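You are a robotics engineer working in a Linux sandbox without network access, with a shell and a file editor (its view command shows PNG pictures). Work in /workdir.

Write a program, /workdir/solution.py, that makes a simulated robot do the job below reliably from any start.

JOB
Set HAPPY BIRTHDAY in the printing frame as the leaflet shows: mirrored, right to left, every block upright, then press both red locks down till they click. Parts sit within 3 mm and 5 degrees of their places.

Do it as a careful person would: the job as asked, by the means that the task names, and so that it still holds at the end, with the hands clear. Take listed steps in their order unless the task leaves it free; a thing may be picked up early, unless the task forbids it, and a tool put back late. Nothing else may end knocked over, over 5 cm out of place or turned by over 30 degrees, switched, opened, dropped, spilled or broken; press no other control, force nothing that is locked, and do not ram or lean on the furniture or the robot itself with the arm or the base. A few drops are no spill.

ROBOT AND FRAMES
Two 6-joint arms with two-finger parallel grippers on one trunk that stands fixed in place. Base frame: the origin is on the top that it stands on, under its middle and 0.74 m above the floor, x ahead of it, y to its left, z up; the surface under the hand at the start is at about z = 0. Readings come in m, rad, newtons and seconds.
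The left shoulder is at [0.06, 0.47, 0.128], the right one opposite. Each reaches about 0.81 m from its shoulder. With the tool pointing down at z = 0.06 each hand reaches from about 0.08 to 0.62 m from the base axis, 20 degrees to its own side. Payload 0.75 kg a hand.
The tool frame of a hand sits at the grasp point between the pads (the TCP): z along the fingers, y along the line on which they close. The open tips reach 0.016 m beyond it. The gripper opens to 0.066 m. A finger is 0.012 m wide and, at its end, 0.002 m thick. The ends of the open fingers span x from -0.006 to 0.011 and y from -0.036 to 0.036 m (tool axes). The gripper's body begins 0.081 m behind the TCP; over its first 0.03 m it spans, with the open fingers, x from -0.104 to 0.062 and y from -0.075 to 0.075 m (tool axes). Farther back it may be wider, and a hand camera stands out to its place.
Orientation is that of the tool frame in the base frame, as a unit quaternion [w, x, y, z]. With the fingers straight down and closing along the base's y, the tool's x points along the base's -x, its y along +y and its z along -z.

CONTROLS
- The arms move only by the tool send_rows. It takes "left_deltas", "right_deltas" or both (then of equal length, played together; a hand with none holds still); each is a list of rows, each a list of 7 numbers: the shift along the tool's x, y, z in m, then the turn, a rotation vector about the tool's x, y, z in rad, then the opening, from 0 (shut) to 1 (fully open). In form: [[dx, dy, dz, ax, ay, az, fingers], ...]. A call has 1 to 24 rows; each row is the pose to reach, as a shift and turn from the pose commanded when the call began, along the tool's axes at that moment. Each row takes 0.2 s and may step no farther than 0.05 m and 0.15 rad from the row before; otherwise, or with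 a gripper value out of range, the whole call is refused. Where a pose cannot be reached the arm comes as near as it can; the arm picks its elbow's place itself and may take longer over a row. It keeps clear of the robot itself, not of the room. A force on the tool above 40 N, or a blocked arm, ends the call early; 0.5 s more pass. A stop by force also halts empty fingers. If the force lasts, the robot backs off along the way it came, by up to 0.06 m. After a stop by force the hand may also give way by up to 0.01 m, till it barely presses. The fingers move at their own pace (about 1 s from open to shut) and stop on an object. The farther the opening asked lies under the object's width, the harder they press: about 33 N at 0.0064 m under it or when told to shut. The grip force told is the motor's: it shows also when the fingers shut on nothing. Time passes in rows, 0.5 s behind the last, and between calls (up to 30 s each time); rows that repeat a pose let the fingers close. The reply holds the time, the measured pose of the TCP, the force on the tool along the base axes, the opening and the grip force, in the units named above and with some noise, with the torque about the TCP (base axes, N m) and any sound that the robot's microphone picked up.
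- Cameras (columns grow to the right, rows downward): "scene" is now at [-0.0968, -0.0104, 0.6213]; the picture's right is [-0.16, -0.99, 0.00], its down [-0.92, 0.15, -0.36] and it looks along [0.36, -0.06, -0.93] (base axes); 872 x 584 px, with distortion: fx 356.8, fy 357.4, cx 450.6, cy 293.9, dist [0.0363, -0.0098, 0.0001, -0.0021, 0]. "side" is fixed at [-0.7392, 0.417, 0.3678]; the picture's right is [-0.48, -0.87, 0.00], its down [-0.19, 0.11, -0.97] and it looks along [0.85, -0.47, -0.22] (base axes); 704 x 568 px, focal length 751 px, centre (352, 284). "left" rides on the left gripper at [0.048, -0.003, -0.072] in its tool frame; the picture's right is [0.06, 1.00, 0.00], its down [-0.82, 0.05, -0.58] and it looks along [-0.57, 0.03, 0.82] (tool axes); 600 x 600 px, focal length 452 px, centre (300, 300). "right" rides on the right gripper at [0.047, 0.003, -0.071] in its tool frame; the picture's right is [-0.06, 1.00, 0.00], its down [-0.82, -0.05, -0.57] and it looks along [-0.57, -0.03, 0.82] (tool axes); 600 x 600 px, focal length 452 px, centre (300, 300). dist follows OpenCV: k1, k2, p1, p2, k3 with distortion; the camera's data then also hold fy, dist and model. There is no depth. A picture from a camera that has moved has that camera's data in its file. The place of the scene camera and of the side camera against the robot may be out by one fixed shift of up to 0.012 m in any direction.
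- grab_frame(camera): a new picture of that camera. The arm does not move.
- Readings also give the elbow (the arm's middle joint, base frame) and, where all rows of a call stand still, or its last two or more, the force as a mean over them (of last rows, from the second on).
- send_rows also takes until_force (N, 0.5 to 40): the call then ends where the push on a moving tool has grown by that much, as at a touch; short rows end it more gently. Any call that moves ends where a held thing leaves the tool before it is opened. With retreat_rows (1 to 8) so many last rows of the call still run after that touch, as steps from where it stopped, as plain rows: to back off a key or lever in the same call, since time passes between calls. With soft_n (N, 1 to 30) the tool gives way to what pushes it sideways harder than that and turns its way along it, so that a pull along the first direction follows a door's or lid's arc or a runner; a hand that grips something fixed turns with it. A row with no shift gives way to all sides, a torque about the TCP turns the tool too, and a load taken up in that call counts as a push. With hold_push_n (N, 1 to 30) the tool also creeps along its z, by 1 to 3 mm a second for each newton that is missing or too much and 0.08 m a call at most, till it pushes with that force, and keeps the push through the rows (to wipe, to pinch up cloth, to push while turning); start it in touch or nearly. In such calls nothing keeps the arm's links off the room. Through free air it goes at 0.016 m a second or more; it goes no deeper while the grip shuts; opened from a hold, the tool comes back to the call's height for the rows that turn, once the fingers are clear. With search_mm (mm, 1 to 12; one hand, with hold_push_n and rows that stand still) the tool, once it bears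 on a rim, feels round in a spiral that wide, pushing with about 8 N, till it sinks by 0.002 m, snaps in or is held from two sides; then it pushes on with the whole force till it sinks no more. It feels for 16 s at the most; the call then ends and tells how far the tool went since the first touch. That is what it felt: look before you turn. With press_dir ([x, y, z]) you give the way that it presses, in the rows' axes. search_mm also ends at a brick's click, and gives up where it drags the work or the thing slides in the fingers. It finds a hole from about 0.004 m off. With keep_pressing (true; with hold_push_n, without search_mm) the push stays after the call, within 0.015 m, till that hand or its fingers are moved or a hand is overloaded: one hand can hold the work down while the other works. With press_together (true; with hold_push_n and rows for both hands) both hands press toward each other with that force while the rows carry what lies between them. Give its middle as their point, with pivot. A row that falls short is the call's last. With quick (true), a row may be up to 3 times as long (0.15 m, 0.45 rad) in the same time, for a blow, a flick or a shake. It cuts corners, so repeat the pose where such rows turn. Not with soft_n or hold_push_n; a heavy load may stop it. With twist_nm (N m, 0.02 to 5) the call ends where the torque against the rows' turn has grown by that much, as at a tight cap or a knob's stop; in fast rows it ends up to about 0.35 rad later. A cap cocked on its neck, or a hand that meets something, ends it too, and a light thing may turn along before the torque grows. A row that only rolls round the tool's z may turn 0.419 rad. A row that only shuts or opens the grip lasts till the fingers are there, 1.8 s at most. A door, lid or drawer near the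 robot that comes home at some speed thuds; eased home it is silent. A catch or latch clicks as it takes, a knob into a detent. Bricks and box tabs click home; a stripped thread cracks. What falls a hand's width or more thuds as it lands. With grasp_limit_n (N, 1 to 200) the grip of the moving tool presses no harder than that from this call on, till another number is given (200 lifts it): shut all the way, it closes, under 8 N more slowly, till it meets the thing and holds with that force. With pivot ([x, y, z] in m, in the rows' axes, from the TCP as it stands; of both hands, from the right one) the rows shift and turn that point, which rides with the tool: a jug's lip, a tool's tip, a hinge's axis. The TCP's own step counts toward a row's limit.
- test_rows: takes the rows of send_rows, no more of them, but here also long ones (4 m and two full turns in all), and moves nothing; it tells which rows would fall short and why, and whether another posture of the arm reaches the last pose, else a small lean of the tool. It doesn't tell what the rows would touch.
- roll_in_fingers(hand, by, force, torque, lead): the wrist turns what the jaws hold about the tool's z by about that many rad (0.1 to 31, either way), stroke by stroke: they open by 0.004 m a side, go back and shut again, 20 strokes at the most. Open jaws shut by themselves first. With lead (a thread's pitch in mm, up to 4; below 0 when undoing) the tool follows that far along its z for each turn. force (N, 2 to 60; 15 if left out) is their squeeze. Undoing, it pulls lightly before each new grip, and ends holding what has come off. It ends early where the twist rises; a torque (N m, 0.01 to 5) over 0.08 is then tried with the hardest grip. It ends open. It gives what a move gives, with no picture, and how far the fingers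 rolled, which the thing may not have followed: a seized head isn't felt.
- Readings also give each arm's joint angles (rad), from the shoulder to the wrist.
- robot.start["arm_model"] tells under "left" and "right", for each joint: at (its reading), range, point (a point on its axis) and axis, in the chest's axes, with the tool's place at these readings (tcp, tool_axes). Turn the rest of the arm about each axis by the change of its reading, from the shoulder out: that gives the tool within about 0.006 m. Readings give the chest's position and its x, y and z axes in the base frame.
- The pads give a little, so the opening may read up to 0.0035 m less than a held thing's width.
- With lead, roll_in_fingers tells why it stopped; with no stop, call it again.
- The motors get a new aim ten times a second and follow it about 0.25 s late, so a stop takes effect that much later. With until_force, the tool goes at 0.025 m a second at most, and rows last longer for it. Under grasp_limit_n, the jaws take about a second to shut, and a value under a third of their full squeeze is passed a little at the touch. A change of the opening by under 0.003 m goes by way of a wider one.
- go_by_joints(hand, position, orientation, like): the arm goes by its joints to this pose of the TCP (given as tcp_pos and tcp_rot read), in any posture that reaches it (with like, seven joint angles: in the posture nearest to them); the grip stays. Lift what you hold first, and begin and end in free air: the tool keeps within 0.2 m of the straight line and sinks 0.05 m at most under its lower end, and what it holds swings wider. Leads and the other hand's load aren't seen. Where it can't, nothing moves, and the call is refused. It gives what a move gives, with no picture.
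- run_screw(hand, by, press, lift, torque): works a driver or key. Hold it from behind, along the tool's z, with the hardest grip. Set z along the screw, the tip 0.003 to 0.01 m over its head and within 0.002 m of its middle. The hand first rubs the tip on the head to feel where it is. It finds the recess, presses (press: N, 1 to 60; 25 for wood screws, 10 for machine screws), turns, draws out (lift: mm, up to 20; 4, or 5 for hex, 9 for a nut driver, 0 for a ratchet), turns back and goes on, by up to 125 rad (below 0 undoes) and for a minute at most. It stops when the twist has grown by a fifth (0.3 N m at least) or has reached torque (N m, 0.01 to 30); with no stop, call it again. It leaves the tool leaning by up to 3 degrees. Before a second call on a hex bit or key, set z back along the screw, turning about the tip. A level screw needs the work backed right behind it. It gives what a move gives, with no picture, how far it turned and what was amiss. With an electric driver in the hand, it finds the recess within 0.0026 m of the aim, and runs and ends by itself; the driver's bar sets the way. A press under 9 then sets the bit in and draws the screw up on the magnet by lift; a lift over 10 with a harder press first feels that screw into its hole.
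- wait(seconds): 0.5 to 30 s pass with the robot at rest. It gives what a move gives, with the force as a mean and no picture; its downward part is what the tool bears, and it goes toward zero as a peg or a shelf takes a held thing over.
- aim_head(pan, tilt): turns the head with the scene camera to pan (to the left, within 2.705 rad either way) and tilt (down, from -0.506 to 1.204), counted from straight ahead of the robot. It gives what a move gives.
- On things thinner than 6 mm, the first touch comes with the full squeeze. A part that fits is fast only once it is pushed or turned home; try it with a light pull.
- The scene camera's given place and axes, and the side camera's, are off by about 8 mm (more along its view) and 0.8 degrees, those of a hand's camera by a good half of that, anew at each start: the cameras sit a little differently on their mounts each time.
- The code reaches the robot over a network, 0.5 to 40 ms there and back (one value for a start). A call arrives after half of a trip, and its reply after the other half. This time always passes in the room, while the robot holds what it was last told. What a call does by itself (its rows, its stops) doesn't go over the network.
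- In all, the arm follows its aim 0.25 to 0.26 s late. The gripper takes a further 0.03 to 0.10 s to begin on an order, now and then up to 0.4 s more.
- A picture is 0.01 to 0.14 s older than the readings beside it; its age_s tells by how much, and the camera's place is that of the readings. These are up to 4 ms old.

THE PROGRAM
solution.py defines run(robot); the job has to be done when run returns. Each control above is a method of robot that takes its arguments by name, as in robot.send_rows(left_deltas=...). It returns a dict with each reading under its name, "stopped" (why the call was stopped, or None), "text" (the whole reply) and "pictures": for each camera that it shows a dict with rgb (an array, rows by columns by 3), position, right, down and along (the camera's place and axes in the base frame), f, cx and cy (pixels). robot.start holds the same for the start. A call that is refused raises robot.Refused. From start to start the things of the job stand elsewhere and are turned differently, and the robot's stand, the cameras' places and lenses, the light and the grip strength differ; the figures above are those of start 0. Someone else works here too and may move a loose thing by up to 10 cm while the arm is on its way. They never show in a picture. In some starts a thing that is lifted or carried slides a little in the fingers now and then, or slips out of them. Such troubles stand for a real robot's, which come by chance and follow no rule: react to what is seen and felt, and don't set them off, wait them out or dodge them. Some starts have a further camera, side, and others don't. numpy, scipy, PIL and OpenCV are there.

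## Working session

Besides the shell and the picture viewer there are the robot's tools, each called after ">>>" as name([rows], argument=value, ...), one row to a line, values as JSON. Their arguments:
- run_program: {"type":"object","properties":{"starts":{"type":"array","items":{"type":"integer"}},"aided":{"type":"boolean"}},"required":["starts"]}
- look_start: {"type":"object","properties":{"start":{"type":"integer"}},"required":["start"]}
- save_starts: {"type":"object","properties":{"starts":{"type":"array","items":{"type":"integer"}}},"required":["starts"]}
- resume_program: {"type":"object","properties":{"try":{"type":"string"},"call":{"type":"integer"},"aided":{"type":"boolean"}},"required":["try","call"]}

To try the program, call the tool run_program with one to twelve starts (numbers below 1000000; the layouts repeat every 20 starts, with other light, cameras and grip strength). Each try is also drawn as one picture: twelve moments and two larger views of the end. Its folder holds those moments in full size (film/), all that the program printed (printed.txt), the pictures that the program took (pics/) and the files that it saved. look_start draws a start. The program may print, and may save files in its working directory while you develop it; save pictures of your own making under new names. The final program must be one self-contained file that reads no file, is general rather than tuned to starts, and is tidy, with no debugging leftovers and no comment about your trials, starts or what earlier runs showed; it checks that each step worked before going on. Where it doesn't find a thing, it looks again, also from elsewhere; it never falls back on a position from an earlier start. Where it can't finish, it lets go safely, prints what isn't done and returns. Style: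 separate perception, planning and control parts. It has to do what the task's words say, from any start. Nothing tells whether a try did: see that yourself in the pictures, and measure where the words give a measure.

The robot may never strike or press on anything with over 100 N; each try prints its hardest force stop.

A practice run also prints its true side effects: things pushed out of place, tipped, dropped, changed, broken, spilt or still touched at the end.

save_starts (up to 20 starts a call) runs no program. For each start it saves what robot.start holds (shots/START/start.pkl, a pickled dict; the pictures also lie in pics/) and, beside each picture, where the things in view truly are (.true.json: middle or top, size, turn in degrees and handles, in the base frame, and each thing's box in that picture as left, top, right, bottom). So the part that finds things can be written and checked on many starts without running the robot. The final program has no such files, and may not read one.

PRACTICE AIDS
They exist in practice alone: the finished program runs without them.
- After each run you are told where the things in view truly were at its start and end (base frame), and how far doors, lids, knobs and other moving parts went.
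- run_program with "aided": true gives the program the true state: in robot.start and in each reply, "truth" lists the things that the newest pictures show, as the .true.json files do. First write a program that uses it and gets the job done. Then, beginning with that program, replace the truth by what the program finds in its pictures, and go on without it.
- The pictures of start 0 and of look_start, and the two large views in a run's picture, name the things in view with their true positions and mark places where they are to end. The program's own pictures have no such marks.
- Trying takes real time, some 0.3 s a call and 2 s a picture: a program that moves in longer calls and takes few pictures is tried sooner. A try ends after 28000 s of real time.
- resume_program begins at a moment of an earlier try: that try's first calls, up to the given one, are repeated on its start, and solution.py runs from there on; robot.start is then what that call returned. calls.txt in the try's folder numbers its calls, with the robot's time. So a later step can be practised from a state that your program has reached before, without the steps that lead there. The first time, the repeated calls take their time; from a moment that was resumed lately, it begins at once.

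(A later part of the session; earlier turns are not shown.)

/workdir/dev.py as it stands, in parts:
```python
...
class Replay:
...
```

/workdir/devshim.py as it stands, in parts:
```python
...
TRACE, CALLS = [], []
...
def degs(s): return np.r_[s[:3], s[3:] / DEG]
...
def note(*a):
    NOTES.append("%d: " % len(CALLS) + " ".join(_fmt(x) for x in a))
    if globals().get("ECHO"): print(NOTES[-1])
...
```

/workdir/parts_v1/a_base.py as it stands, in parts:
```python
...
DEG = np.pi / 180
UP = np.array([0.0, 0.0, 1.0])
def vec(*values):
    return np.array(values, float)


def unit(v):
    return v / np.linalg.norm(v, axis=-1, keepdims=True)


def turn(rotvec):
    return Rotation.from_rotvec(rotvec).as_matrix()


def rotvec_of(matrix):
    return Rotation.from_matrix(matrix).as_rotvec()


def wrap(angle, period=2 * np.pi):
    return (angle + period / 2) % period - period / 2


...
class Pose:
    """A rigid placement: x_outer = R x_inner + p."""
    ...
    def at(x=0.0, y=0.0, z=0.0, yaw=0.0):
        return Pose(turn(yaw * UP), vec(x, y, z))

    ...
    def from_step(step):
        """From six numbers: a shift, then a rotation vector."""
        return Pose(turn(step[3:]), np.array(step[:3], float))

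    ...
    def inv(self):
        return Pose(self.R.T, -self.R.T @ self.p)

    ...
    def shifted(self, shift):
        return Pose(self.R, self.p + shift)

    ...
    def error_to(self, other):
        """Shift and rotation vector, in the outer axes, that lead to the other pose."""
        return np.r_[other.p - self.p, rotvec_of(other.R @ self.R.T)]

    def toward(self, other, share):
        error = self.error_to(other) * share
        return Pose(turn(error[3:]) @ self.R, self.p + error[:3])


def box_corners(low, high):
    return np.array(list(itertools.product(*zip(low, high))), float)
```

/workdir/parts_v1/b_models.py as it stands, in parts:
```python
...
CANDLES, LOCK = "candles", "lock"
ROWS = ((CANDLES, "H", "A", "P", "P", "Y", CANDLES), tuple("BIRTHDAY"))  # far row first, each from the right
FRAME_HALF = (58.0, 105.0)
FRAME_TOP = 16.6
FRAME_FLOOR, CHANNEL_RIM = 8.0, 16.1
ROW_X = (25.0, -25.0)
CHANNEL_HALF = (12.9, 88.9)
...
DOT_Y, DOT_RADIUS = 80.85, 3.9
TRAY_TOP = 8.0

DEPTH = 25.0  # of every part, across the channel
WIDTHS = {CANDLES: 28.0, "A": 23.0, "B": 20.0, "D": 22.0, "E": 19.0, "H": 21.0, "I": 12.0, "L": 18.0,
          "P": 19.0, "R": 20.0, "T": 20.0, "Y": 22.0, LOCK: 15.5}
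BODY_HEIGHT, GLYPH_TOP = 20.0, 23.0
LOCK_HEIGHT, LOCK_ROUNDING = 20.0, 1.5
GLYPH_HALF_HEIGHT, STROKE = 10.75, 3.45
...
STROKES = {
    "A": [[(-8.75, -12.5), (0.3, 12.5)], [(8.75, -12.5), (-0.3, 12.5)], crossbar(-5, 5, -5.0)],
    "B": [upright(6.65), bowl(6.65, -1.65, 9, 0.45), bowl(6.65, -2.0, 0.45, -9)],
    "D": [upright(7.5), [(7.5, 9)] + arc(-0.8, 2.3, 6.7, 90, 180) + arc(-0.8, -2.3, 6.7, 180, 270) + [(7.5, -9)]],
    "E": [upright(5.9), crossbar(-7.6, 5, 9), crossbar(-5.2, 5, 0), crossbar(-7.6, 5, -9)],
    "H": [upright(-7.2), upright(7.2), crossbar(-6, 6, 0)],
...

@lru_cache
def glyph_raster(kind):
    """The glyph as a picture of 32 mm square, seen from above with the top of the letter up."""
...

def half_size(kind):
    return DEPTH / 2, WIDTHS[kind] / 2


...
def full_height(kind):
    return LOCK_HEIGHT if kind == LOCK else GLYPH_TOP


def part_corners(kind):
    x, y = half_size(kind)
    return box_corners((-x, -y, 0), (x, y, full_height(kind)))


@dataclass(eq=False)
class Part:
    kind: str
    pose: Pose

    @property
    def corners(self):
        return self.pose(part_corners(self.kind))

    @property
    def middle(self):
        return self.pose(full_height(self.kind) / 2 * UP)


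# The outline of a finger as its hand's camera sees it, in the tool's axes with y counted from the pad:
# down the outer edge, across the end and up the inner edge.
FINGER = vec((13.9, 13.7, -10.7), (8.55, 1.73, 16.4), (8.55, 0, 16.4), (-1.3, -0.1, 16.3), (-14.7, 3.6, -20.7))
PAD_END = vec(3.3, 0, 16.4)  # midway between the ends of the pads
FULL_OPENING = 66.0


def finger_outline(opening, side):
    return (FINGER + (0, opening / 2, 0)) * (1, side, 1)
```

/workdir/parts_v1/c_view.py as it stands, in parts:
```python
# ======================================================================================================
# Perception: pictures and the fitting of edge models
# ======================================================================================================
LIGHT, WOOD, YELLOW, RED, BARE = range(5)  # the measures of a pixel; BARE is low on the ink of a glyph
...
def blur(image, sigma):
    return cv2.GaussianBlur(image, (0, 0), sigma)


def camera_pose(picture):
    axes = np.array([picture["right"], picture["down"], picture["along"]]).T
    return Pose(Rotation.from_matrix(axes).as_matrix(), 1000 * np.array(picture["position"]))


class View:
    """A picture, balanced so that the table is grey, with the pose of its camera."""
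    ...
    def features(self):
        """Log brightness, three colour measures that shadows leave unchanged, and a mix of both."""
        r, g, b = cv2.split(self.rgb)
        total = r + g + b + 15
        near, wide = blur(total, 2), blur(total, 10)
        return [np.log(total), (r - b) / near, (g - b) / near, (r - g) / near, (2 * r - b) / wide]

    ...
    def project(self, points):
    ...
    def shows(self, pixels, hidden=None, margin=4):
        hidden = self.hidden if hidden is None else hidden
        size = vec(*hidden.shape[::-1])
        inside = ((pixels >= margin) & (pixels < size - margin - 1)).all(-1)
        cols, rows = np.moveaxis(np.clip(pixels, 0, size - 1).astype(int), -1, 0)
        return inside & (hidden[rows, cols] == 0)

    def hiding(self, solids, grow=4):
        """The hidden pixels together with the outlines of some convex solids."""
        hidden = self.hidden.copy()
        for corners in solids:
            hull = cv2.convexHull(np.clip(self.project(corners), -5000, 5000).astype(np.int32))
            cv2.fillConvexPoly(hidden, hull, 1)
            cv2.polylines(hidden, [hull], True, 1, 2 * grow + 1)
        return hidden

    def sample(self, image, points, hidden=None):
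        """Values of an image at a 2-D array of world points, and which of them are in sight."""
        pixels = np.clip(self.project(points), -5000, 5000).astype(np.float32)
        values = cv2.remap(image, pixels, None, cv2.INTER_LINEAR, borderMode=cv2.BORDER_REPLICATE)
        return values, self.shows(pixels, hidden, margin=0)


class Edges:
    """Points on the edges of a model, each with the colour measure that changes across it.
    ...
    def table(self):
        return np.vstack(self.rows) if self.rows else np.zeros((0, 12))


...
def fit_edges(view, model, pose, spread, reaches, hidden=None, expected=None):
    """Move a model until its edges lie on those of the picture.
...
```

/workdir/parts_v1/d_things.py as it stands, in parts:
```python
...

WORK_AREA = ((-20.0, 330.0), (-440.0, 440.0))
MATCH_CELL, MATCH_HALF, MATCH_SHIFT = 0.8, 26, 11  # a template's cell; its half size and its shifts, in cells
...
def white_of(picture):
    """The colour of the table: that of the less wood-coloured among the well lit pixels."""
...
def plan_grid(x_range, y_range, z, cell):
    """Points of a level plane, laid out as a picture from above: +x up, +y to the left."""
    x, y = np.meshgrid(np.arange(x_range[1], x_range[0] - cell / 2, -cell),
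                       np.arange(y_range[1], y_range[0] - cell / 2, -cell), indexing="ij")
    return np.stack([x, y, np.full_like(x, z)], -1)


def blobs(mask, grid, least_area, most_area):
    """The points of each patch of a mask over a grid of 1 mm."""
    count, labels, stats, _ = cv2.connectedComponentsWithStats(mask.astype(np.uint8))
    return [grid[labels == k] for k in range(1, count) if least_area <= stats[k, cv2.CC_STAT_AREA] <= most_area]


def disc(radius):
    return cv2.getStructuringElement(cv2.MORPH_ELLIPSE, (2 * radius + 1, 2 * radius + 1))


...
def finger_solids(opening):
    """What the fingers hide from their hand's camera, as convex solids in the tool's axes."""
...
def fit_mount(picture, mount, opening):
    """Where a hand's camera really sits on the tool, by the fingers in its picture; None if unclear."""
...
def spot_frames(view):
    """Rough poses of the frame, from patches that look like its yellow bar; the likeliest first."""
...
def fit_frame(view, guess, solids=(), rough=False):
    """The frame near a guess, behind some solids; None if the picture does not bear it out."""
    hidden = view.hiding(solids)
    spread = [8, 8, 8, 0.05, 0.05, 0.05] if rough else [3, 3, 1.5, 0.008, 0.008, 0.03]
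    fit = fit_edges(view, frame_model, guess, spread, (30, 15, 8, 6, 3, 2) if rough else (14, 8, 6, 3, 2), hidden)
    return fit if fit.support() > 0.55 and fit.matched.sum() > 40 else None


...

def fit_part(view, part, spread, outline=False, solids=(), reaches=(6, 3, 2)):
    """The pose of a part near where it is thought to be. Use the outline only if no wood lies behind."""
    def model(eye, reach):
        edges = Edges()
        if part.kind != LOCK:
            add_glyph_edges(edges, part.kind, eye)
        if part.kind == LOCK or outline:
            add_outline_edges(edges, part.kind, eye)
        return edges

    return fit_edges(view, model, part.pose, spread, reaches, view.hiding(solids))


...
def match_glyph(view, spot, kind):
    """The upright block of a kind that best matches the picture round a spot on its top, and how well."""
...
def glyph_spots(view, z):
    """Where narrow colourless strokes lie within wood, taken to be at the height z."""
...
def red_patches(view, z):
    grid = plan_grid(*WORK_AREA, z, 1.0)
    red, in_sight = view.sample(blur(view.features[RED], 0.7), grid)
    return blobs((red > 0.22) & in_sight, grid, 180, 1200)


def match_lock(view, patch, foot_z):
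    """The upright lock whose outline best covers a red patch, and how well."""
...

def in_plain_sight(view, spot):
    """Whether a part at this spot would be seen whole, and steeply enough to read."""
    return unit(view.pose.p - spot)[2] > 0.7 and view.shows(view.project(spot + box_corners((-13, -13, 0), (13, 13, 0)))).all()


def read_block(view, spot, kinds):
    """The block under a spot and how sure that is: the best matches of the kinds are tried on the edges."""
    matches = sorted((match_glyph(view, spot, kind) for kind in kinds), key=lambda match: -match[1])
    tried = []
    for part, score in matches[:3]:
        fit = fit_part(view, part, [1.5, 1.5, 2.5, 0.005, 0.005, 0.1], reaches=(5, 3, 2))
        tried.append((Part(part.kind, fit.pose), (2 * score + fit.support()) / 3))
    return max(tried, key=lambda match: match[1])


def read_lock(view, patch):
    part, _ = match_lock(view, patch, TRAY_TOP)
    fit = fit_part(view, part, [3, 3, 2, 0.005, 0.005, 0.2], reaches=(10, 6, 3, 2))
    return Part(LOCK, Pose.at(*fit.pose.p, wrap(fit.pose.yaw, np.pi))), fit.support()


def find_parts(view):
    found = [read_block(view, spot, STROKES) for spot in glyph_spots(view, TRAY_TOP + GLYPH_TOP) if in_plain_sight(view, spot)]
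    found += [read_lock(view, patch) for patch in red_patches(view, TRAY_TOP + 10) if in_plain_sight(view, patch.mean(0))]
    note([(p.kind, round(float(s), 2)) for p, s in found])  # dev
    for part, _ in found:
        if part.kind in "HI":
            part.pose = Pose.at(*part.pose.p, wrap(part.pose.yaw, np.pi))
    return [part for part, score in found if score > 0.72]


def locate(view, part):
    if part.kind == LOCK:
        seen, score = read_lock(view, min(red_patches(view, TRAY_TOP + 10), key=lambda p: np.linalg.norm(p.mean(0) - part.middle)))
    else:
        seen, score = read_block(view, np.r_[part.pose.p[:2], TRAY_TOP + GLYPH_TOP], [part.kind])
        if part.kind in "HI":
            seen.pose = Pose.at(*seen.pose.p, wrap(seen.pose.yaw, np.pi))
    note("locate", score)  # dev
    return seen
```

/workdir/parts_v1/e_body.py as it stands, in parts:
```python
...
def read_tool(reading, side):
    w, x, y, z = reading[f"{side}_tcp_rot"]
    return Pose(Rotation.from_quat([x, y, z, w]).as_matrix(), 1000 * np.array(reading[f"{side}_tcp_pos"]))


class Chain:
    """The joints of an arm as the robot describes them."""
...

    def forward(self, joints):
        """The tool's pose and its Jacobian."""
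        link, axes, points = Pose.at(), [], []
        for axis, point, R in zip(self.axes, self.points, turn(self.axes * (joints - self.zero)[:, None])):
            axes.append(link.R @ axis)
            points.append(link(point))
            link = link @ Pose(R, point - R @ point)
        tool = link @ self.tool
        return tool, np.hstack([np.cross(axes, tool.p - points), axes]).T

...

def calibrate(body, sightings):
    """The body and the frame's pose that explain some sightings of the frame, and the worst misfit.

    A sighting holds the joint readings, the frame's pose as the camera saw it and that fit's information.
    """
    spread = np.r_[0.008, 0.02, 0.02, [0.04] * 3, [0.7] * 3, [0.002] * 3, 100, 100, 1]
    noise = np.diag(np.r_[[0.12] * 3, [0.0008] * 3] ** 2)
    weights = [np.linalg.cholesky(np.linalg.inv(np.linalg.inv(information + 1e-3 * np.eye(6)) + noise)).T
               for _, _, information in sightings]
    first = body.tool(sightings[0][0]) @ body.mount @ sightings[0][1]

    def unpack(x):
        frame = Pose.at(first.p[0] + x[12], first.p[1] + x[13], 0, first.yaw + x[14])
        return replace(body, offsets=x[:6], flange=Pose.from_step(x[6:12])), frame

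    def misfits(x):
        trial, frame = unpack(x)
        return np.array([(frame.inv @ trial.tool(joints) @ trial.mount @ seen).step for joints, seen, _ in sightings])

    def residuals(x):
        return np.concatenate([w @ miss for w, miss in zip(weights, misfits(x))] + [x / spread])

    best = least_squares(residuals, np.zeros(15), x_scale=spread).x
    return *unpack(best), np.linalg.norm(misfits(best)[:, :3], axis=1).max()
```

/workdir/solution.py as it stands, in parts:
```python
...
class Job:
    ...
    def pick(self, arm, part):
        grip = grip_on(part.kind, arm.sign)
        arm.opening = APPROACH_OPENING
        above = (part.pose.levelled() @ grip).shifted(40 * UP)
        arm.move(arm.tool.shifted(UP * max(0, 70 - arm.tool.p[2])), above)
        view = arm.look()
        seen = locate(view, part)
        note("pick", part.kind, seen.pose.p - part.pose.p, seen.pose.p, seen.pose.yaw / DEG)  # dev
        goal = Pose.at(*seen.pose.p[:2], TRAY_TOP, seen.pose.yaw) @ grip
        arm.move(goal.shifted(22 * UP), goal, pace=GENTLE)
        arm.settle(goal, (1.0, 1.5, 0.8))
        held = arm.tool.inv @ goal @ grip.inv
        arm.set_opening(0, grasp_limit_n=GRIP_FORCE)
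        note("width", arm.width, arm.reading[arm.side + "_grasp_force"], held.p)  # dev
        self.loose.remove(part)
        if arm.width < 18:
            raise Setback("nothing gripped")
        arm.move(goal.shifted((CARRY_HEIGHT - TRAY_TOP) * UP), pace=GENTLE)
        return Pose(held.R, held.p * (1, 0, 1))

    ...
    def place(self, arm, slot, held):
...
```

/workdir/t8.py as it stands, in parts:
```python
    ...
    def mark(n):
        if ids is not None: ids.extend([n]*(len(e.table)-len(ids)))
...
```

View /workdir/v/m.png

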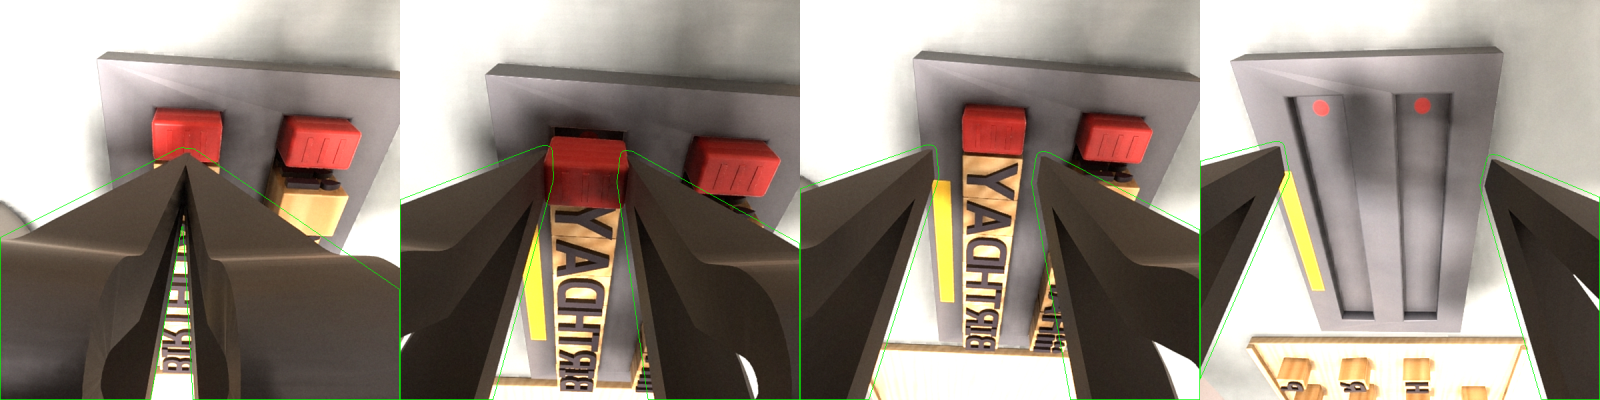

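```bash
cd /workdir && python3 - <<'EOF'
s=open('parts/b_models.py').read()
s=s.replace('''def half_size(kind):
    return DEPTH / 2, WIDTHS[kind] / 2
''','''def half_size(kind):
    return (LOCK_DEPTH if kind == LOCK else DEPTH) / 2, WIDTHS[kind] / 2
''').replace('LOCK_HEIGHT, LOCK_ROUNDING = 20.0, 1.5','LOCK_DEPTH, LOCK_HEIGHT, LOCK_ROUNDING = 24.6, 20.0, 1.5\nLOCK_TRAVEL = 3.0  # a lock stands this much higher until it is pressed')
s=s.replace('DEPTH = 25.0  # of every part, across the channel','DEPTH = 25.0  # of every block, across the channel')
a=s.index('@dataclass(eq=False)\nclass Part');b=s.index('# The outline of a finger')
s=s[:a]+'''@dataclass(eq=False)
class Part:
    kind: str
    pose: Pose

    @property
    def corners(self):
        return self.pose(part_corners(self.kind))

    @property
    def middle(self):
        return self.pose(full_height(self.kind) / 2 * UP)

    @property
    def bottom(self):
        return self.corners[:, 2].min()

    def within(self, outer):
        """The same part in outer axes, given the pose of the axes that it is in now."""
        return Part(self.kind, outer @ self.pose)

    def turned_to(self, R):
        """The part in another orientation, with the same middle."""
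        return Part(self.kind, Pose(R, self.middle - R @ (full_height(self.kind) / 2 * UP)))

    def distance_to(self, points):
        """How near some points come to the part; negative if one is inside."""
        return box_distance(self.pose.inv(points), part_corners(self.kind))


'''+s[b:]
open('parts/b_models.py','w').write(s)

s=open('parts/a_base.py').read()
s=s.rstrip('\n')+'''


def box_distance(points, corners):
    """How near some points come to a box that lies along their axes; negative if one is inside."""
    beyond = np.maximum(corners.min(0) - points, points - corners.max(0))
    return (np.linalg.norm(np.maximum(beyond, 0), axis=1) + np.minimum(beyond.max(1), 0)).min()


def squared_up(R):
    """The nearest orientation that has one of its axes upright, and the angle to that."""
    k = np.argmax(abs(R[2]))
    axis = np.cross(R[:, k] * np.sign(R[2, k]), UP)
    angle = np.arcsin(min(np.linalg.norm(axis), 1.0))
    return turn(axis / np.sinc(angle / np.pi)) @ R, angle

'''
open('parts/a_base.py','w').write(s)

s=open('parts/d_things.py').read()
a=s.index('def fit_part(');b=s.index('@lru_cache\ndef glyph_templates')
s=s[:a]+'''def fit_part(view, part, spread, hidden=None, reaches=(6, 3, 2), expected=None):
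    """A part near where it is thought to be, and the share of its edges that the picture bears out."""
    def model(eye, reach):
        edges = Edges()
        (add_outline_edges if part.kind == LOCK else add_glyph_edges)(edges, part.kind, eye)
        return edges

    fit = fit_edges(view, model, part.pose, spread, reaches, hidden, expected)
    return Part(part.kind, fit.pose), fit.matched.sum() / max(fit.seen.sum(), 25)


def dot_solids(frame):
    """The red dots in the channels, which must not be taken for a piece of a lock."""
    return [frame(box_corners(*(vec(x, DOT_Y, FRAME_FLOOR) + k * vec(DOT_RADIUS, DOT_RADIUS, 0) for k in (-1, 1))))
            for x in ROW_X]


def fit_held(view, part, tool, frame):
    """The part in the fingers, which may have slid or swung between the pads; None if it isn't seen."""
    hidden = view.hiding(dot_solids(frame) if part.kind == LOCK else [], onto=np.zeros_like(view.hidden))
    free = abs(part.pose.R.T @ tool.R[:, 1]) < 0.5
    spread = np.r_[np.where(free, 2.0, 0.7), np.where(free, 0.02, 0.06)]
    best, support = fit_part(view, part, spread, hidden, reaches=(14, 8, 4, 2))
    if support < 0.8:
        pads = tool @ Pose.at(*(PAD_END - 4 * UP))
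        for aside, down, swing in itertools.product((0, -4, 4), (0, 4, 8, -4), (0, -0.25, 0.25)):
            slid = part.within(pads @ Pose.from_step(vec(aside, 0, down, 0, swing, 0)) @ pads.inv)
            other, its_support = fit_part(view, slid, spread * 1.5, hidden, reaches=(14, 8, 4, 2))
            if its_support > support + 0.05:
                best, support = other, its_support
    note("  held", support, degs((part.pose.inv @ best.pose).step))  # dev
    return best if support > 0.55 else None


'''+s[b:]
a=s.index('def in_plain_sight(')
s=s[:a]+'''def in_plain_sight(view, spot):
    """Whether a part with its top at this spot would be seen whole, and steeply enough to read."""
    around = spot + box_corners((-13, -13, 0), (13, 13, 0))
    return unit(view.pose.p - spot)[2] > 0.7 and view.shows(view.project(around)).all()


def least_turned(part):
    """Of the two ways to take a part that looks the same after half a turn, the one that faces ahead."""
    if part.kind in ("H", "I", LOCK) and part.pose.R[0, 0] < 0:
        return part.within(part.pose @ Pose.at(yaw=np.pi) @ part.pose.inv)
    return part


def read_block(view, spot, kinds):
    """The block under a spot and how sure that is: the best matches of the kinds are tried on the edges."""
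    matches = sorted((match_glyph(view, spot, kind) for kind in kinds), key=lambda match: -match[1])
    tried = []
    for guess, score in matches[:3]:
        part, support = fit_part(view, guess, [3, 3, 5, 0.005, 0.005, 0.1], reaches=(5, 3, 2))
        tried.append((part, (2 * score + support) / 3))
    return max(tried, key=lambda match: match[1])


def read_lock(view, patch):
    guess, _ = match_lock(view, patch, TRAY_TOP)
    return fit_part(view, guess, [3, 3, 3, 0.005, 0.005, 0.2], reaches=(10, 6, 3, 2))


def find_parts(view, known=()):
    """The upright parts that are in plain sight, apart from some known ones."""
    def worth_reading(spot):
        return in_plain_sight(view, spot) and all(part.distance_to(spot[None]) > 3 for part in known)

    found = [read_block(view, spot, STROKES) for spot in glyph_spots(view, TRAY_TOP + GLYPH_TOP) if worth_reading(spot)]
    found += [read_lock(view, patch) for patch in red_patches(view, TRAY_TOP + 10) if worth_reading(patch.mean(0))]
    note([(p.kind, round(float(s), 2), p.pose.p) for p, s in found])  # dev
    parts = []
    for part, score in sorted(found, key=lambda match: -match[1]):
        if score > 0.72 and all(other.distance_to(part.middle[None]) > 3 for other in [*known, *parts]):
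            parts.append(least_turned(part))
    return parts


def confirm(view, part, hidden=None):
    """A resting part from close by; None if it isn't where it was thought to be."""
    seen, support = fit_part(view, part, [2, 2, 2, 0.015, 0.015, 0.06], hidden, reaches=(14, 8, 4, 2))
    note("  confirm", part.kind, support, degs((part.pose.inv @ seen.pose).step))  # dev
    return seen if support > 0.7 else None

'''
s=s.replace('''    return fit if fit.support() > 0.55 and fit.matched.sum() > 40 else None''','''    note("  frame", fit.support(), fit.matched.sum(), degs((guess.inv @ fit.pose).step))  # dev
    return fit if fit.support() > 0.6 and fit.matched.sum() > 25 else None''')
s=s.replace('WORK_AREA = ((-20.0, 330.0)','WORK_AREA = ((-40.0, 360.0)')
open('parts/d_things.py','w').write(s)

s=open('parts/c_view.py').read()
s=s.replace('''    def hiding(self, solids, grow=4):
        """The hidden pixels together with the outlines of some convex solids."""
        hidden = self.hidden.copy()''','''    def hiding(self, solids, grow=4, onto=None):
        """The hidden pixels, or another mask, together with the outlines of some convex solids."""
        hidden = (self.hidden if onto is None else onto).copy()''')
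open('parts/c_view.py','w').write(s)

s=open('parts/e_body.py').read()
a=s.index('    def forward(');b=s.index('def calibrate(')
s=s[:a]+'''    def links(self, joints):
        """The tool's pose, and each joint's axis and a point on it."""
        link, axes, points = Pose.at(), [], []
        for axis, point, R in zip(self.axes, self.points, turn(self.axes * (joints - self.zero)[:, None])):
            axes.append(link.R @ axis)
            points.append(link(point))
            link = link @ Pose(R, point - R @ point)
        return link @ self.tool, np.array(axes), np.array(points)

    def forward(self, joints):
        return self.links(joints)[0]

    def inverse(self, goal, joints):
        """The joint angles for a pose, in the posture nearest to the given ones."""
        for _ in range(40):
            tool, axes, points = self.links(joints)
            jacobian = np.hstack([np.cross(axes, tool.p - points), axes]).T
            step = np.linalg.lstsq(jacobian, tool.error_to(goal), rcond=None)[0]
            joints = joints + step * min(1.0, 0.4 / max(abs(step).max(), 1e-9))
            if abs(step).max() < 1e-4:
                break
        return joints


@dataclass
class Body:
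    """An arm as it truly is: its joints are off their readings, and its camera off its mount."""
    chain: Chain
    mount: Pose
    offsets: np.ndarray = field(default_factory=lambda: np.zeros(6))
    flange: Pose = Pose.at()
    base: Pose = Pose.at()  # makes both arms agree on where the frame is

    def tool(self, joints):
        return self.base @ self.chain.forward(joints + self.offsets) @ self.flange

    def joints_for(self, tool, near):
        """The joint readings at which the tool is at a pose; None if that is out of reach."""
        joints = self.chain.inverse(self.base.inv @ tool @ self.flange.inv, near + self.offsets) - self.offsets
        low, high = self.chain.limits
        there = abs(self.tool(joints).error_to(tool)).max() < 0.01
        return joints if there and (low + 0.03 < joints).all() and (joints < high - 0.03).all() else None


'''+s[b:]
open('parts/e_body.py','w').write(s)
EOF
cat > parts/f_plan.py <<'EOF'

# ======================================================================================================
# Planning
# ======================================================================================================

GRIP_HEIGHT = 10.5  # of the fingers' ends over a part's foot: they stay clear of the frame when it is set
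CARRY_HEIGHT = 41.0  # of a carried part's foot: over all that stands on the trays and in the frame
WRIST_LENGTH = 195.0  # from the wrist to the TCP
EASY_REACH, FULL_REACH = 565.0, 592.0  # from the shoulder to the wrist
GRIPPER_BODY = np.array(list(itertools.product(np.linspace(-104, 62, 5), np.linspace(-75, 75, 5), (-81, -111))))
FRAME_BOX = box_corners((-FRAME_HALF[0], -FRAME_HALF[1], 0), (*FRAME_HALF, FRAME_TOP))
MOST_TILT = 38 * DEG  # of the tool when it takes up or puts down a part
MOST_DROP = 18 * DEG  # by which a part may still have to tip when it is let go


@dataclass(eq=False)
class Slot:
    """A place in the frame, and the part that has been set there; both in the frame's axes."""
    kind: str
    row: int
    place: Pose
    part: Part = None
    pressed: bool = False

    def __str__(self):
        return f"{self.kind} in the {('far', 'near')[self.row]} row"

    def holds(self, part):
        """Whether a part, in the frame's axes, sits well here."""
        across, along, up = part.pose.p - self.place.p
        askew = np.linalg.norm(rotvec_of(part.pose.R))
        if self.kind == LOCK:
            return abs(across) < 2 and abs(along) < 2.5 and up < LOCK_TRAVEL + 2.5 and askew < 10 * DEG
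        return abs(across) < 1.5 and -1.5 < along < 1.8 and abs(up) < 2 and askew < 4 * DEG


def lay_out():
    """The slots in the order of the leaflet: the far row, the near row, then the locks."""
    blocks, locks = [], []
    for row, kinds in enumerate(ROWS):
        end = -CHANNEL_HALF[1]
        for kind in kinds:
            blocks.append(Slot(kind, row, Pose.at(ROW_X[row], end + WIDTHS[kind] / 2, FRAME_FLOOR)))
            end += WIDTHS[kind]
        locks.append(Slot(LOCK, row, Pose.at(ROW_X[row], (end + CHANNEL_HALF[1]) / 2 + 0.3, FRAME_FLOOR)))
    return blocks + locks


# ---- where to look from ------------------------------------------------------------------------------

def hand_down(x, y, z, heading):
    """A tool pose with the fingers pointing down and the camera toward a heading."""
    return Pose.at(x, y, z, heading) @ Pose(np.diag([1.0, -1.0, -1.0]), np.zeros(3))


def backed(tool, distance):
    return tool @ Pose.at(z=-distance)


def rest_pose(sign):
    return hand_down(190, sign * 330, 190, sign * 90 * DEG)


def viewpoint(spot, height, heading):
    """A tool pose at some height from which the camera has a spot in plain sight between the fingers."""
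    back = 0.5 * (height + 71 - spot[2]) - 47
    x, y = spot[:2] + back * vec(np.cos(heading), np.sin(heading))
    return hand_down(np.clip(x, 110 if abs(y) < 160 else 20, 250), np.clip(y, -340, 340), height, heading)


def calibration_poses(frame, sign):
    """Tool poses round the frame that differ enough to tell the joints' errors apart."""
    views = ((0, 45, 150, 0), (25, -30, 95, 14), (-25, 5, 70, -14), (15, 75, 80, -8))
    return [frame @ hand_down(x, sign * y, z, sign * (90 + yaw) * DEG) for x, y, z, yaw in views]


def search_spots(scene):
    """Spots that cover all that is wood-coloured in the scene picture, bar the frame's yellow mark."""
    grid = plan_grid((10, 300), (-380, 380), 12, 1.0)
    wood, red, yellow, light = (scene.sample(blur(scene.features[k], 1), grid)[0] for k in (WOOD, RED, YELLOW, LIGHT))
    bar = cv2.dilate(((yellow > 0.15) & (yellow > 1.3 * red)).astype(np.uint8), disc(5)) > 0
    spots = []
    for points in blobs((wood > 0.07) & (light > 4.8) & ~bar, grid, 200, np.inf):
        centred = points - points.mean(0)
        along = centred @ np.linalg.svd(centred, full_matrices=False)[2][0]
        spots += [band.mean(0) for band in np.array_split(points[np.argsort(along)], int(np.ptp(along) // 100) + 1)]
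    return spots


def sweep_spots():
    """Spots that cover all of the table that the hands work on."""
    return [vec(x, y, 12) for k, y in enumerate(range(300, -301, -120)) for x in (40, 120, 200, 280)[::(-1) ** k]]


# ---- how to take a part ------------------------------------------------------------------------------

def strain(body, tool):
    """How awkward a tool pose is for an arm; infinite if it is out of reach or too near to something."""
    shoulder, housing = body.chain.points[1], tool(GRIPPER_BODY)
    outward = tool(vec(0, 0, -WRIST_LENGTH)) - shoulder
    reach = np.linalg.norm(outward)
    twist = abs(wrap(np.arctan2(tool.R[0, 1], -tool.R[1, 1]) - np.arctan2(-outward[1], -outward[0])))
    from_shoulder = np.linalg.norm(housing[:, :2] - shoulder[:2], axis=1).min()
    from_trunk = np.linalg.norm(housing[:, :2], axis=1).min()
    if reach > FULL_REACH or twist > 155 * DEG or min(from_shoulder, from_trunk + 25) < 62 or housing[:, 2].min() < 33:
        return np.inf
    toward_leaflet = (housing[:, 0] - 0.3 * housing[:, 2] - 290).max()
    crowding = max(0, reach - EASY_REACH) / 10 + max(0, 85 - from_shoulder) / 10 + max(0, toward_leaflet) / 10
    return crowding + reach / 1000 + (twist / (90 * DEG)) ** 2 + 3 * np.arccos(min(-tool.R[2, 2], 1.0))


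@lru_cache
def finger_points(opening):
    """Points all over the lower parts of both fingers, in the tool's axes."""
    rise, share, thick, side = np.array(list(itertools.product(range(0, 29, 4), (0, 0.5, 1), (0, 0.5, 1), (1, -1)))).T
    x = (-4.7 - 0.36 * rise) * (1 - share) + (5.3 + 0.2 * rise) * share
    return PAD_END + np.c_[x, side * (opening / 2 + thick * (2 + 0.44 * rise)), -rise]


@dataclass
class Surroundings:
    """What the fingers must keep clear of."""
    frame: Pose
    parts: list

    def room(self, tool, opening, floor):
        points = tool(finger_points(opening))
        near = [part for part in self.parts if np.linalg.norm(part.middle - tool.p) < 90]
        return min(points[:, 2].min() - floor, box_distance(self.frame.inv(points), FRAME_BOX) + 2,
                   *(part.distance_to(points) for part in near))

    def opening_for(self, tool, width, floor):
        """The opening that leaves the most room round a part of some width, and that room."""
        shut = self.room(tool, width, floor) + 1.5
        room, opening = max((min(self.room(tool, width + 2 * side, floor), shut, side, 4.5), width + 2 * side)
                            for side in (7.0, 4.5, 3.2, 2.2))
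        return opening, room


@dataclass
class Plan:
    """How an arm takes a part, and where it puts that down first if it can't go straight into its slot."""
    arm: object
    held: Pose  # the part in the tool's axes
    width: float
    opening: float
    cost: float
    detour: Pose = None


def held_for_setting(kind, sign, lean):
    """The grip across a part's depth, with the camera toward its own arm and the wrist leaning that way.

    On a narrow part the pads sit to the left, so that they don't reach over the neighbour on the right.
    """
    aside = np.clip(11 - WIDTHS[kind] / 2, 0, 3.5)
    pads = hand_down(0, aside, GRIP_HEIGHT + 5 * abs(np.sin(lean)), sign * 90 * DEG)
    return (pads @ Pose.from_step(vec(0, 0, 0, 0, -lean, 0)) @ Pose.at(*-PAD_END)).inv


def setting_plans(arm, part, place, around):
    """The ways to take a part so that it can go straight to a place."""
    width = 2 * half_size(part.kind)[0]
    for lean in vec(0, 4, 8, 12, -6, -12) * DEG:
        held = held_for_setting(part.kind, arm.sign, lean)
        tool = part.pose @ held.inv
        if -tool.R[2, 2] > np.cos(MOST_TILT):
            opening, room = around.opening_for(tool, width, part.bottom)
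            cost = strain(arm.body, tool) + strain(arm.body, place.shifted(33 * UP) @ held.inv)
            if room > 1.2 and cost < 9:
                yield Plan(arm, held, width, opening, cost + max(0, 3 - room))


def disorder(part, frame):
    """How much turning a part still needs before it can be set."""
    upright = abs(part.pose.R[2, 2]) if part.kind == LOCK and False else part.pose.R[2, 2]
    if upright < 0.7:
        return 20 - 12 * upright
    return 4 * abs(wrap(part.pose.yaw - frame.yaw, np.pi if part.kind in ("H", "I", LOCK) else 2 * np.pi))


def ways_down(arm, load, spot, frame):
    """The ways to put a held part down on a spot: the cost, and the part's pose as it is let go."""
    for heading, tilt in itertools.product(arm.heading + np.arange(-120, 121, 15) * DEG, np.linspace(-1, 1, 9)):
        R = hand_down(0, 0, 0, heading).R @ turn(vec(0, tilt * MOST_TILT, 0)) @ load.pose.R
        resting, drop = squared_up(R)
        R = Pose(R, UP).toward(Pose(resting, UP), 1.0 if abs(tilt) < 1 and drop < MOST_TILT / 7.5 else 0.0).R
        if drop < MOST_DROP:
            part = load.turned_to(R)
            part = part.within(Pose.at(*(spot - np.r_[part.middle[:2], part.bottom])))
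            cost = strain(arm.body, part.pose @ load.pose.inv) + 12 * squared_up(R)[1]
            yield cost + disorder(part.turned_to(resting), frame), part.pose


def detour_plans(arm, part, spot, around):
    """The ways to take a part as it lies, and to put it down on a spot so that it is easier to set."""
    for axis, way, tilt in itertools.product((0, 1), (1, -1), np.linspace(-MOST_TILT, MOST_TILT, 5)):
        closing, width = way * part.pose.R[:, axis], 2 * half_size(part.kind)[axis]
        if abs(closing[2]) > np.sin(MOST_TILT):
            continue
        fingers = turn(tilt * closing) @ unit(closing[2] * closing - UP)
        pads = Pose(np.c_[np.cross(closing, fingers), closing, fingers], part.pose(GRIP_HEIGHT * UP))
        tool = pads @ Pose.at(*-PAD_END)
        opening, room = around.opening_for(tool, width, part.bottom)
        cost = strain(arm.body, tool) + max(0, 3 - room)
        if room > 1.0 and cost < np.inf:
            load = part.within(tool.inv)
            further, pose = min(ways_down(arm, load, spot, around.frame), key=lambda way: way[0], default=(np.inf, None))
            yield Plan(arm, load.pose, width, opening, cost + further, pose)


def best_plan(plans, part):
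    """The cheapest plan that the arm's joints allow; None if there is none."""
    for plan in sorted(plans, key=lambda plan: plan.cost):
        poses = [pose @ plan.held.inv for pose in (part.pose, plan.detour) if pose]
        if plan.cost < np.inf and all(plan.arm.reaches(pose) for pose in poses):
            return plan
    return None

EOF
cat > parts/g_arm.py <<'EOF'

# ======================================================================================================
# Control
# ======================================================================================================

TRAVEL, GENTLE, CREEP = 30.0, 12.0, 4.0  # the longest step of a row
MOST_ROWS, LONGEST_ROW, WIDEST_ROW = 24, 47.0, 0.14
GRIP_FORCE = 25.0

# A joint comes to rest off its command: it sags under the weight beyond it, and stiction holds it back.
WEIGHTS = vec(0.46, 0.72, 0.28)  # the shares that act at the elbow, the wrist and the TCP
SOFTNESS = vec(0, 3.5, 3.3, 18.8, 14.3, 0) * 1e-5  # radians of sag to a millimetre of lever
STICTION = vec(5.1, 2.3, 3.5, 1.7, 1.8, 5.0) / 1000
STICTION_BY_SAG = vec(0, 0.53, 0.53, 0.15, 0.15, 0)
NEGLIGIBLE = vec(0.7, 0.8, 0.8, 2, 2, 4) / 1000  # a joint isn't driven for less


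class Setback(Exception):
    """A step didn't work; the text says what was found."""


def lead(chain, joints, directions):
    """The pose to command so that the joints, each driven in its direction or not at all, end as given."""
    tool, axes, points = chain.links(joints)
    levers = np.array([-np.cross(axes, mass - points)[:, 2] for mass in (points[2], points[4], tool.p)])
    levers[0, 2:] = levers[1, 3:] = 0
    sag = SOFTNESS * (WEIGHTS @ levers)
    return chain.forward(joints - sag + directions * (STICTION + STICTION_BY_SAG * abs(sag)))


def in_short_steps(start, poses):
    """The poses, with more put between them where a row would step too far."""
    rows = []
    for before, pose in zip([start] + poses, poses):
        error = before.error_to(pose)
        count = int(max(np.linalg.norm(error[:3]) / LONGEST_ROW, np.linalg.norm(error[3:]) / WIDEST_ROW)) + 1
        rows += [before.toward(pose, k / count) for k in range(1, count)] + [pose]
    return rows


class Arm:
    """One arm with its gripper and camera. Poses are those of the true tool, as far as that is known."""

    def __init__(self, robot, side):
        self.robot, self.side, self.sign = robot, side, 1 if side == "left" else -1
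        self.heading = self.sign * 90 * DEG  # the way that the camera stands out when this arm works
        self.chain = Chain(robot.start, side)
        self.body = Body(self.chain, read_tool(robot.start, side).inv @ camera_pose(robot.start["pictures"][side]))
        self.white = np.ones(3)
        self.joints, self.clicks = self.chain.zero, 0
        self.load = None  # the part in the fingers, in the tool's axes
        self.take_reading(robot.start)
        self.commanded = lead(self.chain, self.joints, 0)
        self.opening = FULL_OPENING

    @property
    def tool(self):
        return self.body.tool(self.joints)

    def reaches(self, tool):
        joints = self.chain.zero
        for share in (0.25, 0.5, 0.75, 1.0):
            if joints is not None:
                joints = self.body.joints_for(rest_pose(self.sign).toward(tool, share), joints)
        return joints is not None

    def take_reading(self, reading):
        self.reading = reading
        self.width = 1000 * reading[f"{self.side}_gripper_width"]
        self.joints = self.chain.inverse(read_tool(reading, self.side), self.joints)
        self.clicks += any(sound in str(reading.get("heard")) for sound in ("click", "snap"))
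        if reading.get("heard"): note("HEARD", reading["heard"])  # dev

    def call(self, control, **arguments):
        try:
            self.take_reading(getattr(self.robot, control)(**arguments))
        except self.robot.Refused as refusal:
            raise Setback(f"the robot refused a move: {refusal}") from None

    def snap(self):
        return self.robot.grab_frame(camera=self.side)["pictures"][self.side]

    def view_of(self, picture):
        view = View(picture, self.tool @ self.body.mount, self.white)
        view.hidden = view.hiding([self.tool(solid) for solid in finger_solids(self.width)], grow=6)
        return view

    def look(self):
        return self.view_of(self.snap())

    def send(self, poses, **options):
        """Command some poses, one a row."""
        poses = in_short_steps(self.commanded, poses)
        for first in range(0, len(poses), MOST_ROWS):
            batch = poses[first:first + MOST_ROWS]
            steps = [(self.commanded.inv @ pose).step for pose in batch]
            rows = np.array([[*step[:3] / 1000, *step[3:], self.opening / FULL_OPENING] for step in steps])
            self.call("send_rows", **{f"{self.side}_deltas": rows.tolist()}, **options)
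            self.commanded = read_tool(self.reading, self.side) if self.reading["stopped"] else batch[-1]
            if self.reading["stopped"]: note("STOPPED", self.reading["stopped"], self.width, self.tool.p)  # dev
            if self.load and self.width < 8:
                raise Setback(f"the {self.load.kind} has slipped out of the fingers")
            if self.reading["stopped"]:
                raise Setback(self.reading["stopped"])

    def move(self, *goals, pace=TRAVEL, give=8.0):
        """Go through some poses in straight lines, and see that the last is reached within some give."""
        start, joints, poses = self.tool, self.joints, []
        before = joints  # dev
        for goal in goals:
            error = start.error_to(goal)
            length = max(np.linalg.norm(error[:3]), 300 * np.linalg.norm(error[3:]))
            shares = np.sin(np.linspace(0, np.pi / 2, int(np.pi / 2 * length / pace) + 2)) ** 2
            for share, stride in zip(shares[1:], np.diff(shares)):
                previous, joints = joints, self.body.joints_for(start.toward(goal, share), joints)
                if joints is None:
                    raise Setback(f"a pose is out of the {self.side} arm's reach")
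                directions = np.sign(joints - previous) * (abs(joints - previous) > stride * NEGLIGIBLE)
                poses.append(lead(self.chain, joints, directions))
            start = goal
        self.send(poses + poses[-1:])
        TRACE.append(dict(side=self.side, before=before, want=joints, got=self.joints, directions=directions, touching=False, pace=pace, error=(goal.inv @ self.tool).step, force=self.reading[self.side + "_force"], goal=goal.p, call=self.robot.count))  # dev
        if np.linalg.norm(self.tool.p - start.p) > give:
            raise Setback(f"something holds the {self.side} arm back")

    def settle(self, goal, tolerance, tries=10):
        """Nudge the hand till it is at the goal, within a shift and a turn about each of the tool's axes.

        Only what is too far off is put right, so that the other joints rest.
        """
        tolerance = np.array(tolerance) * vec(1, 1, 1, DEG, DEG, DEG)
        for attempt in range(tries):
            miss = (goal.inv @ self.tool).step
            if (abs(miss) < tolerance).all():
                break
            self.move(goal @ Pose.from_step(np.where(abs(miss) < tolerance, miss, 0)), pace=CREEP)
        note("  settled", attempt, degs((goal.inv @ self.tool).step))  # dev
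        if (abs((goal.inv @ self.tool).step) > 2.5 * tolerance).any():
            raise Setback(f"the {self.side} hand doesn't come to its place")

    def rise_to(self, z):
        """A pose straight above the tool, with the fingers' ends at some height at least."""
        return self.tool.shifted(UP * max(0.0, z - self.tool(PAD_END)[2]))

    def travel(self, goal, opening=FULL_OPENING):
        """Take the empty hand somewhere, over all that stands on the table."""
        if self.tool(PAD_END)[2] < 45:
            self.move(self.rise_to(58), pace=GENTLE)
        self.opening = opening
        self.move(goal)

    def park(self):
        """Go to the rest pose, and tell the robot the commanded pose anew so that both agree on it."""
        self.travel(rest_pose(self.sign))
        x, y, z, w = Rotation.from_matrix(self.commanded.R).as_quat().tolist()
        self.call("go_by_joints", hand=self.side, position=(self.commanded.p / 1000).tolist(), orientation=[w, x, y, z])

    def grip(self):
        self.opening = 0.0
        self.send([self.commanded], grasp_limit_n=GRIP_FORCE)

    def let_go(self, opening):
        self.opening, self.load = opening, None
        self.send([self.commanded])

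EOF
cat > parts/h_job.py <<'EOF'

# ======================================================================================================
# The job
# ======================================================================================================

SURVEY_HEIGHT = 160.0
ENTRY_HEIGHT = 20.0  # of a part's foot, just over the channel's rim
ENTRY_GAP = 4.5  # between a part and its neighbour as it is lowered
SNUG = 1.8  # how far a block is pushed on after it has met its neighbour
MOST_TRIES = 8


class Job:
    def __init__(self, robot):
        self.robot = robot
        self.arms = [Arm(robot, "left"), Arm(robot, "right")]
        self.arm = self.arms[0]  # the one at work; the other rests
        self.slots = lay_out()
        self.frame = None
        self.loose = []
        self.vacated = []  # where parts have stood: level spots to put one down on

    @property
    def set_parts(self):
        return [slot.part.within(self.frame) for slot in self.slots if slot.part]

    def surroundings(self, but=None):
        return Surroundings(self.frame, self.set_parts + [part for part in self.loose if part is not but])

    def use(self, arm):
        if arm is not self.arm:
            self.arm.park()
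            self.arm = arm
        return arm

    # ---- getting to know the table -------------------------------------------------------------------

    def scene(self):
        picture = self.robot.grab_frame(camera="scene")["pictures"]["scene"]
        return View(picture, white=white_of(picture))

    def prepare(self):
        for arm in self.arms:
            x, y, z = arm.tool.p
            arm.move(Pose(arm.tool.R, vec(200, arm.sign * max(330, abs(y)), max(z, 220))), give=30)
            arm.move(rest_pose(arm.sign), give=30)
            arm.park()
        scene = self.scene()
        spots = search_spots(scene)
        for arm in self.arms:
            self.calibrate(self.use(arm), self.frame or self.spot_frame(arm, scene))
            for spot in spots:
                if spot[1] * arm.sign > 0:
                    self.survey_from(arm, spot)

    def spot_frame(self, arm, scene):
        """The frame's rough pose: from the scene camera, or else from the hand's."""
        found = spot_frames(scene)
        for x in (160, 110, 210):
            if not found:
                arm.travel(viewpoint(vec(x, 0, 0), 220, arm.heading))
                picture = arm.snap()
                arm.white = white_of(picture)
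                found = spot_frames(arm.view_of(picture))
        if not found:
            raise Setback("the printing frame isn't in sight")
        return found[0]

    def calibrate(self, arm, guess):
        """Find the camera's mount by the fingers, then the joints' errors by looking at the frame."""
        given_mount, mounts, sightings, misfit = arm.body.mount, [], [], np.inf
        poses = calibration_poses(guess, arm.sign)
        for pose in poses + [pose.shifted(vec(-10, 10 * arm.sign, 20)) for pose in poses]:
            arm.travel(pose)
            picture = arm.snap()
            if not sightings:
                arm.white = white_of(picture)
            mount = fit_mount(picture, given_mount, arm.width)
            if mount:
                mounts.append((given_mount.inv @ mount).step)
                arm.body.mount = given_mount @ Pose.from_step(np.median(mounts, 0))
            view = arm.view_of(picture)
            for candidate in [guess] * bool(sightings) + spot_frames(view):
                fit = fit_frame(view, candidate, rough=True)
                if fit and fit.support() > 0.7:
                    sightings.append((arm.joints, view.pose.inv @ fit.pose, fit.information))
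                    arm.body, guess, misfit = calibrate(arm.body, sightings)
                    note("calib", len(mounts), arm.body.offsets / DEG, arm.body.flange.p, guess.p, guess.yaw / DEG, misfit)  # dev
                    break
            if len(sightings) >= 4 and len(mounts) >= 2:
                break
        if len(sightings) < 3 or not mounts or misfit > 1.5:
            raise Setback(f"the {arm.side} hand's camera doesn't make out the frame")
        self.frame = self.frame or guess
        arm.body.base = self.frame @ guess.inv

    def survey(self, view):
        """Bring the list of loose parts up to date with a picture."""
        seen = find_parts(view, self.set_parts)
        kept = [old for old in self.loose if not in_plain_sight(view, old.pose(full_height(old.kind) * UP))
                and all(new.distance_to(old.middle[None]) > 3 for new in seen)]
        self.loose = kept + seen

    def survey_from(self, arm, spot):
        self.use(arm).travel(viewpoint(spot, SURVEY_HEIGHT, arm.heading))
        self.survey(arm.look())

    def find(self, kind):
        """The loose part of a kind that is to go next: one on the frame, else the one farthest right."""
        def spots():
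            if self.arm.tool.p[1] * self.arm.sign < 320:
                yield self.arm.tool(PAD_END)
            self.arm.park()
            yield from sorted(search_spots(self.scene()), key=lambda spot: -spot[1] * self.arm.sign)
            yield from sweep_spots()

        search = spots()
        while not any(part.kind == kind for part in self.loose):
            spot = next(search, None)
            if spot is None:
                raise Setback(f"no {kind} is in sight")
            self.survey_from(self.arms[int(spot[1] < 0)] if abs(spot[1]) > 40 else self.arm, spot)
        return min((part for part in self.loose if part.kind == kind),
                   key=lambda part: (box_distance(self.frame.inv([part.middle]), FRAME_BOX) > 30, part.middle[1]))

    def watch(self, arm):
        """Look at the frame, and at the part in the fingers if there is one."""
        view, tool, things = arm.look(), arm.tool, self.set_parts + self.loose
        if arm.load:
            seen = fit_held(view, arm.load.within(tool), tool, self.frame)
            if not seen:
                raise Setback(f"the {arm.load.kind} isn't held as it should be")
            arm.load, things = seen.within(tool.inv), things + [seen]
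        fit = fit_frame(view, self.frame, [part.corners for part in things])
        if fit:
            self.frame = fit.pose
        return view

    # ---- taking and setting a part -------------------------------------------------------------------

    def free_spot(self, arm, part):
        """The vacated spot with the most room that is handy for an arm."""
        others = [other for other in self.loose if other is not part]

        def merit(spot):
            room = min([other.distance_to(spot[None]) for other in others] + [60.0])
            return room - abs(np.linalg.norm((spot - arm.chain.points[1])[:2]) - 300) / 10

        return max(self.vacated + [np.r_[part.middle[:2], part.bottom]] * (not self.vacated), key=merit)

    def plan(self, arms, part, slot):
        """Straight into the slot if there is a way, else by a detour over a free spot."""
        around = self.surroundings(but=part)
        direct = slot and best_plan([p for arm in arms for p in setting_plans(arm, part, self.frame @ slot.place, around)], part)
        plan = direct or best_plan([p for arm in arms for p in detour_plans(arm, part, self.free_spot(arm, part), around)], part)
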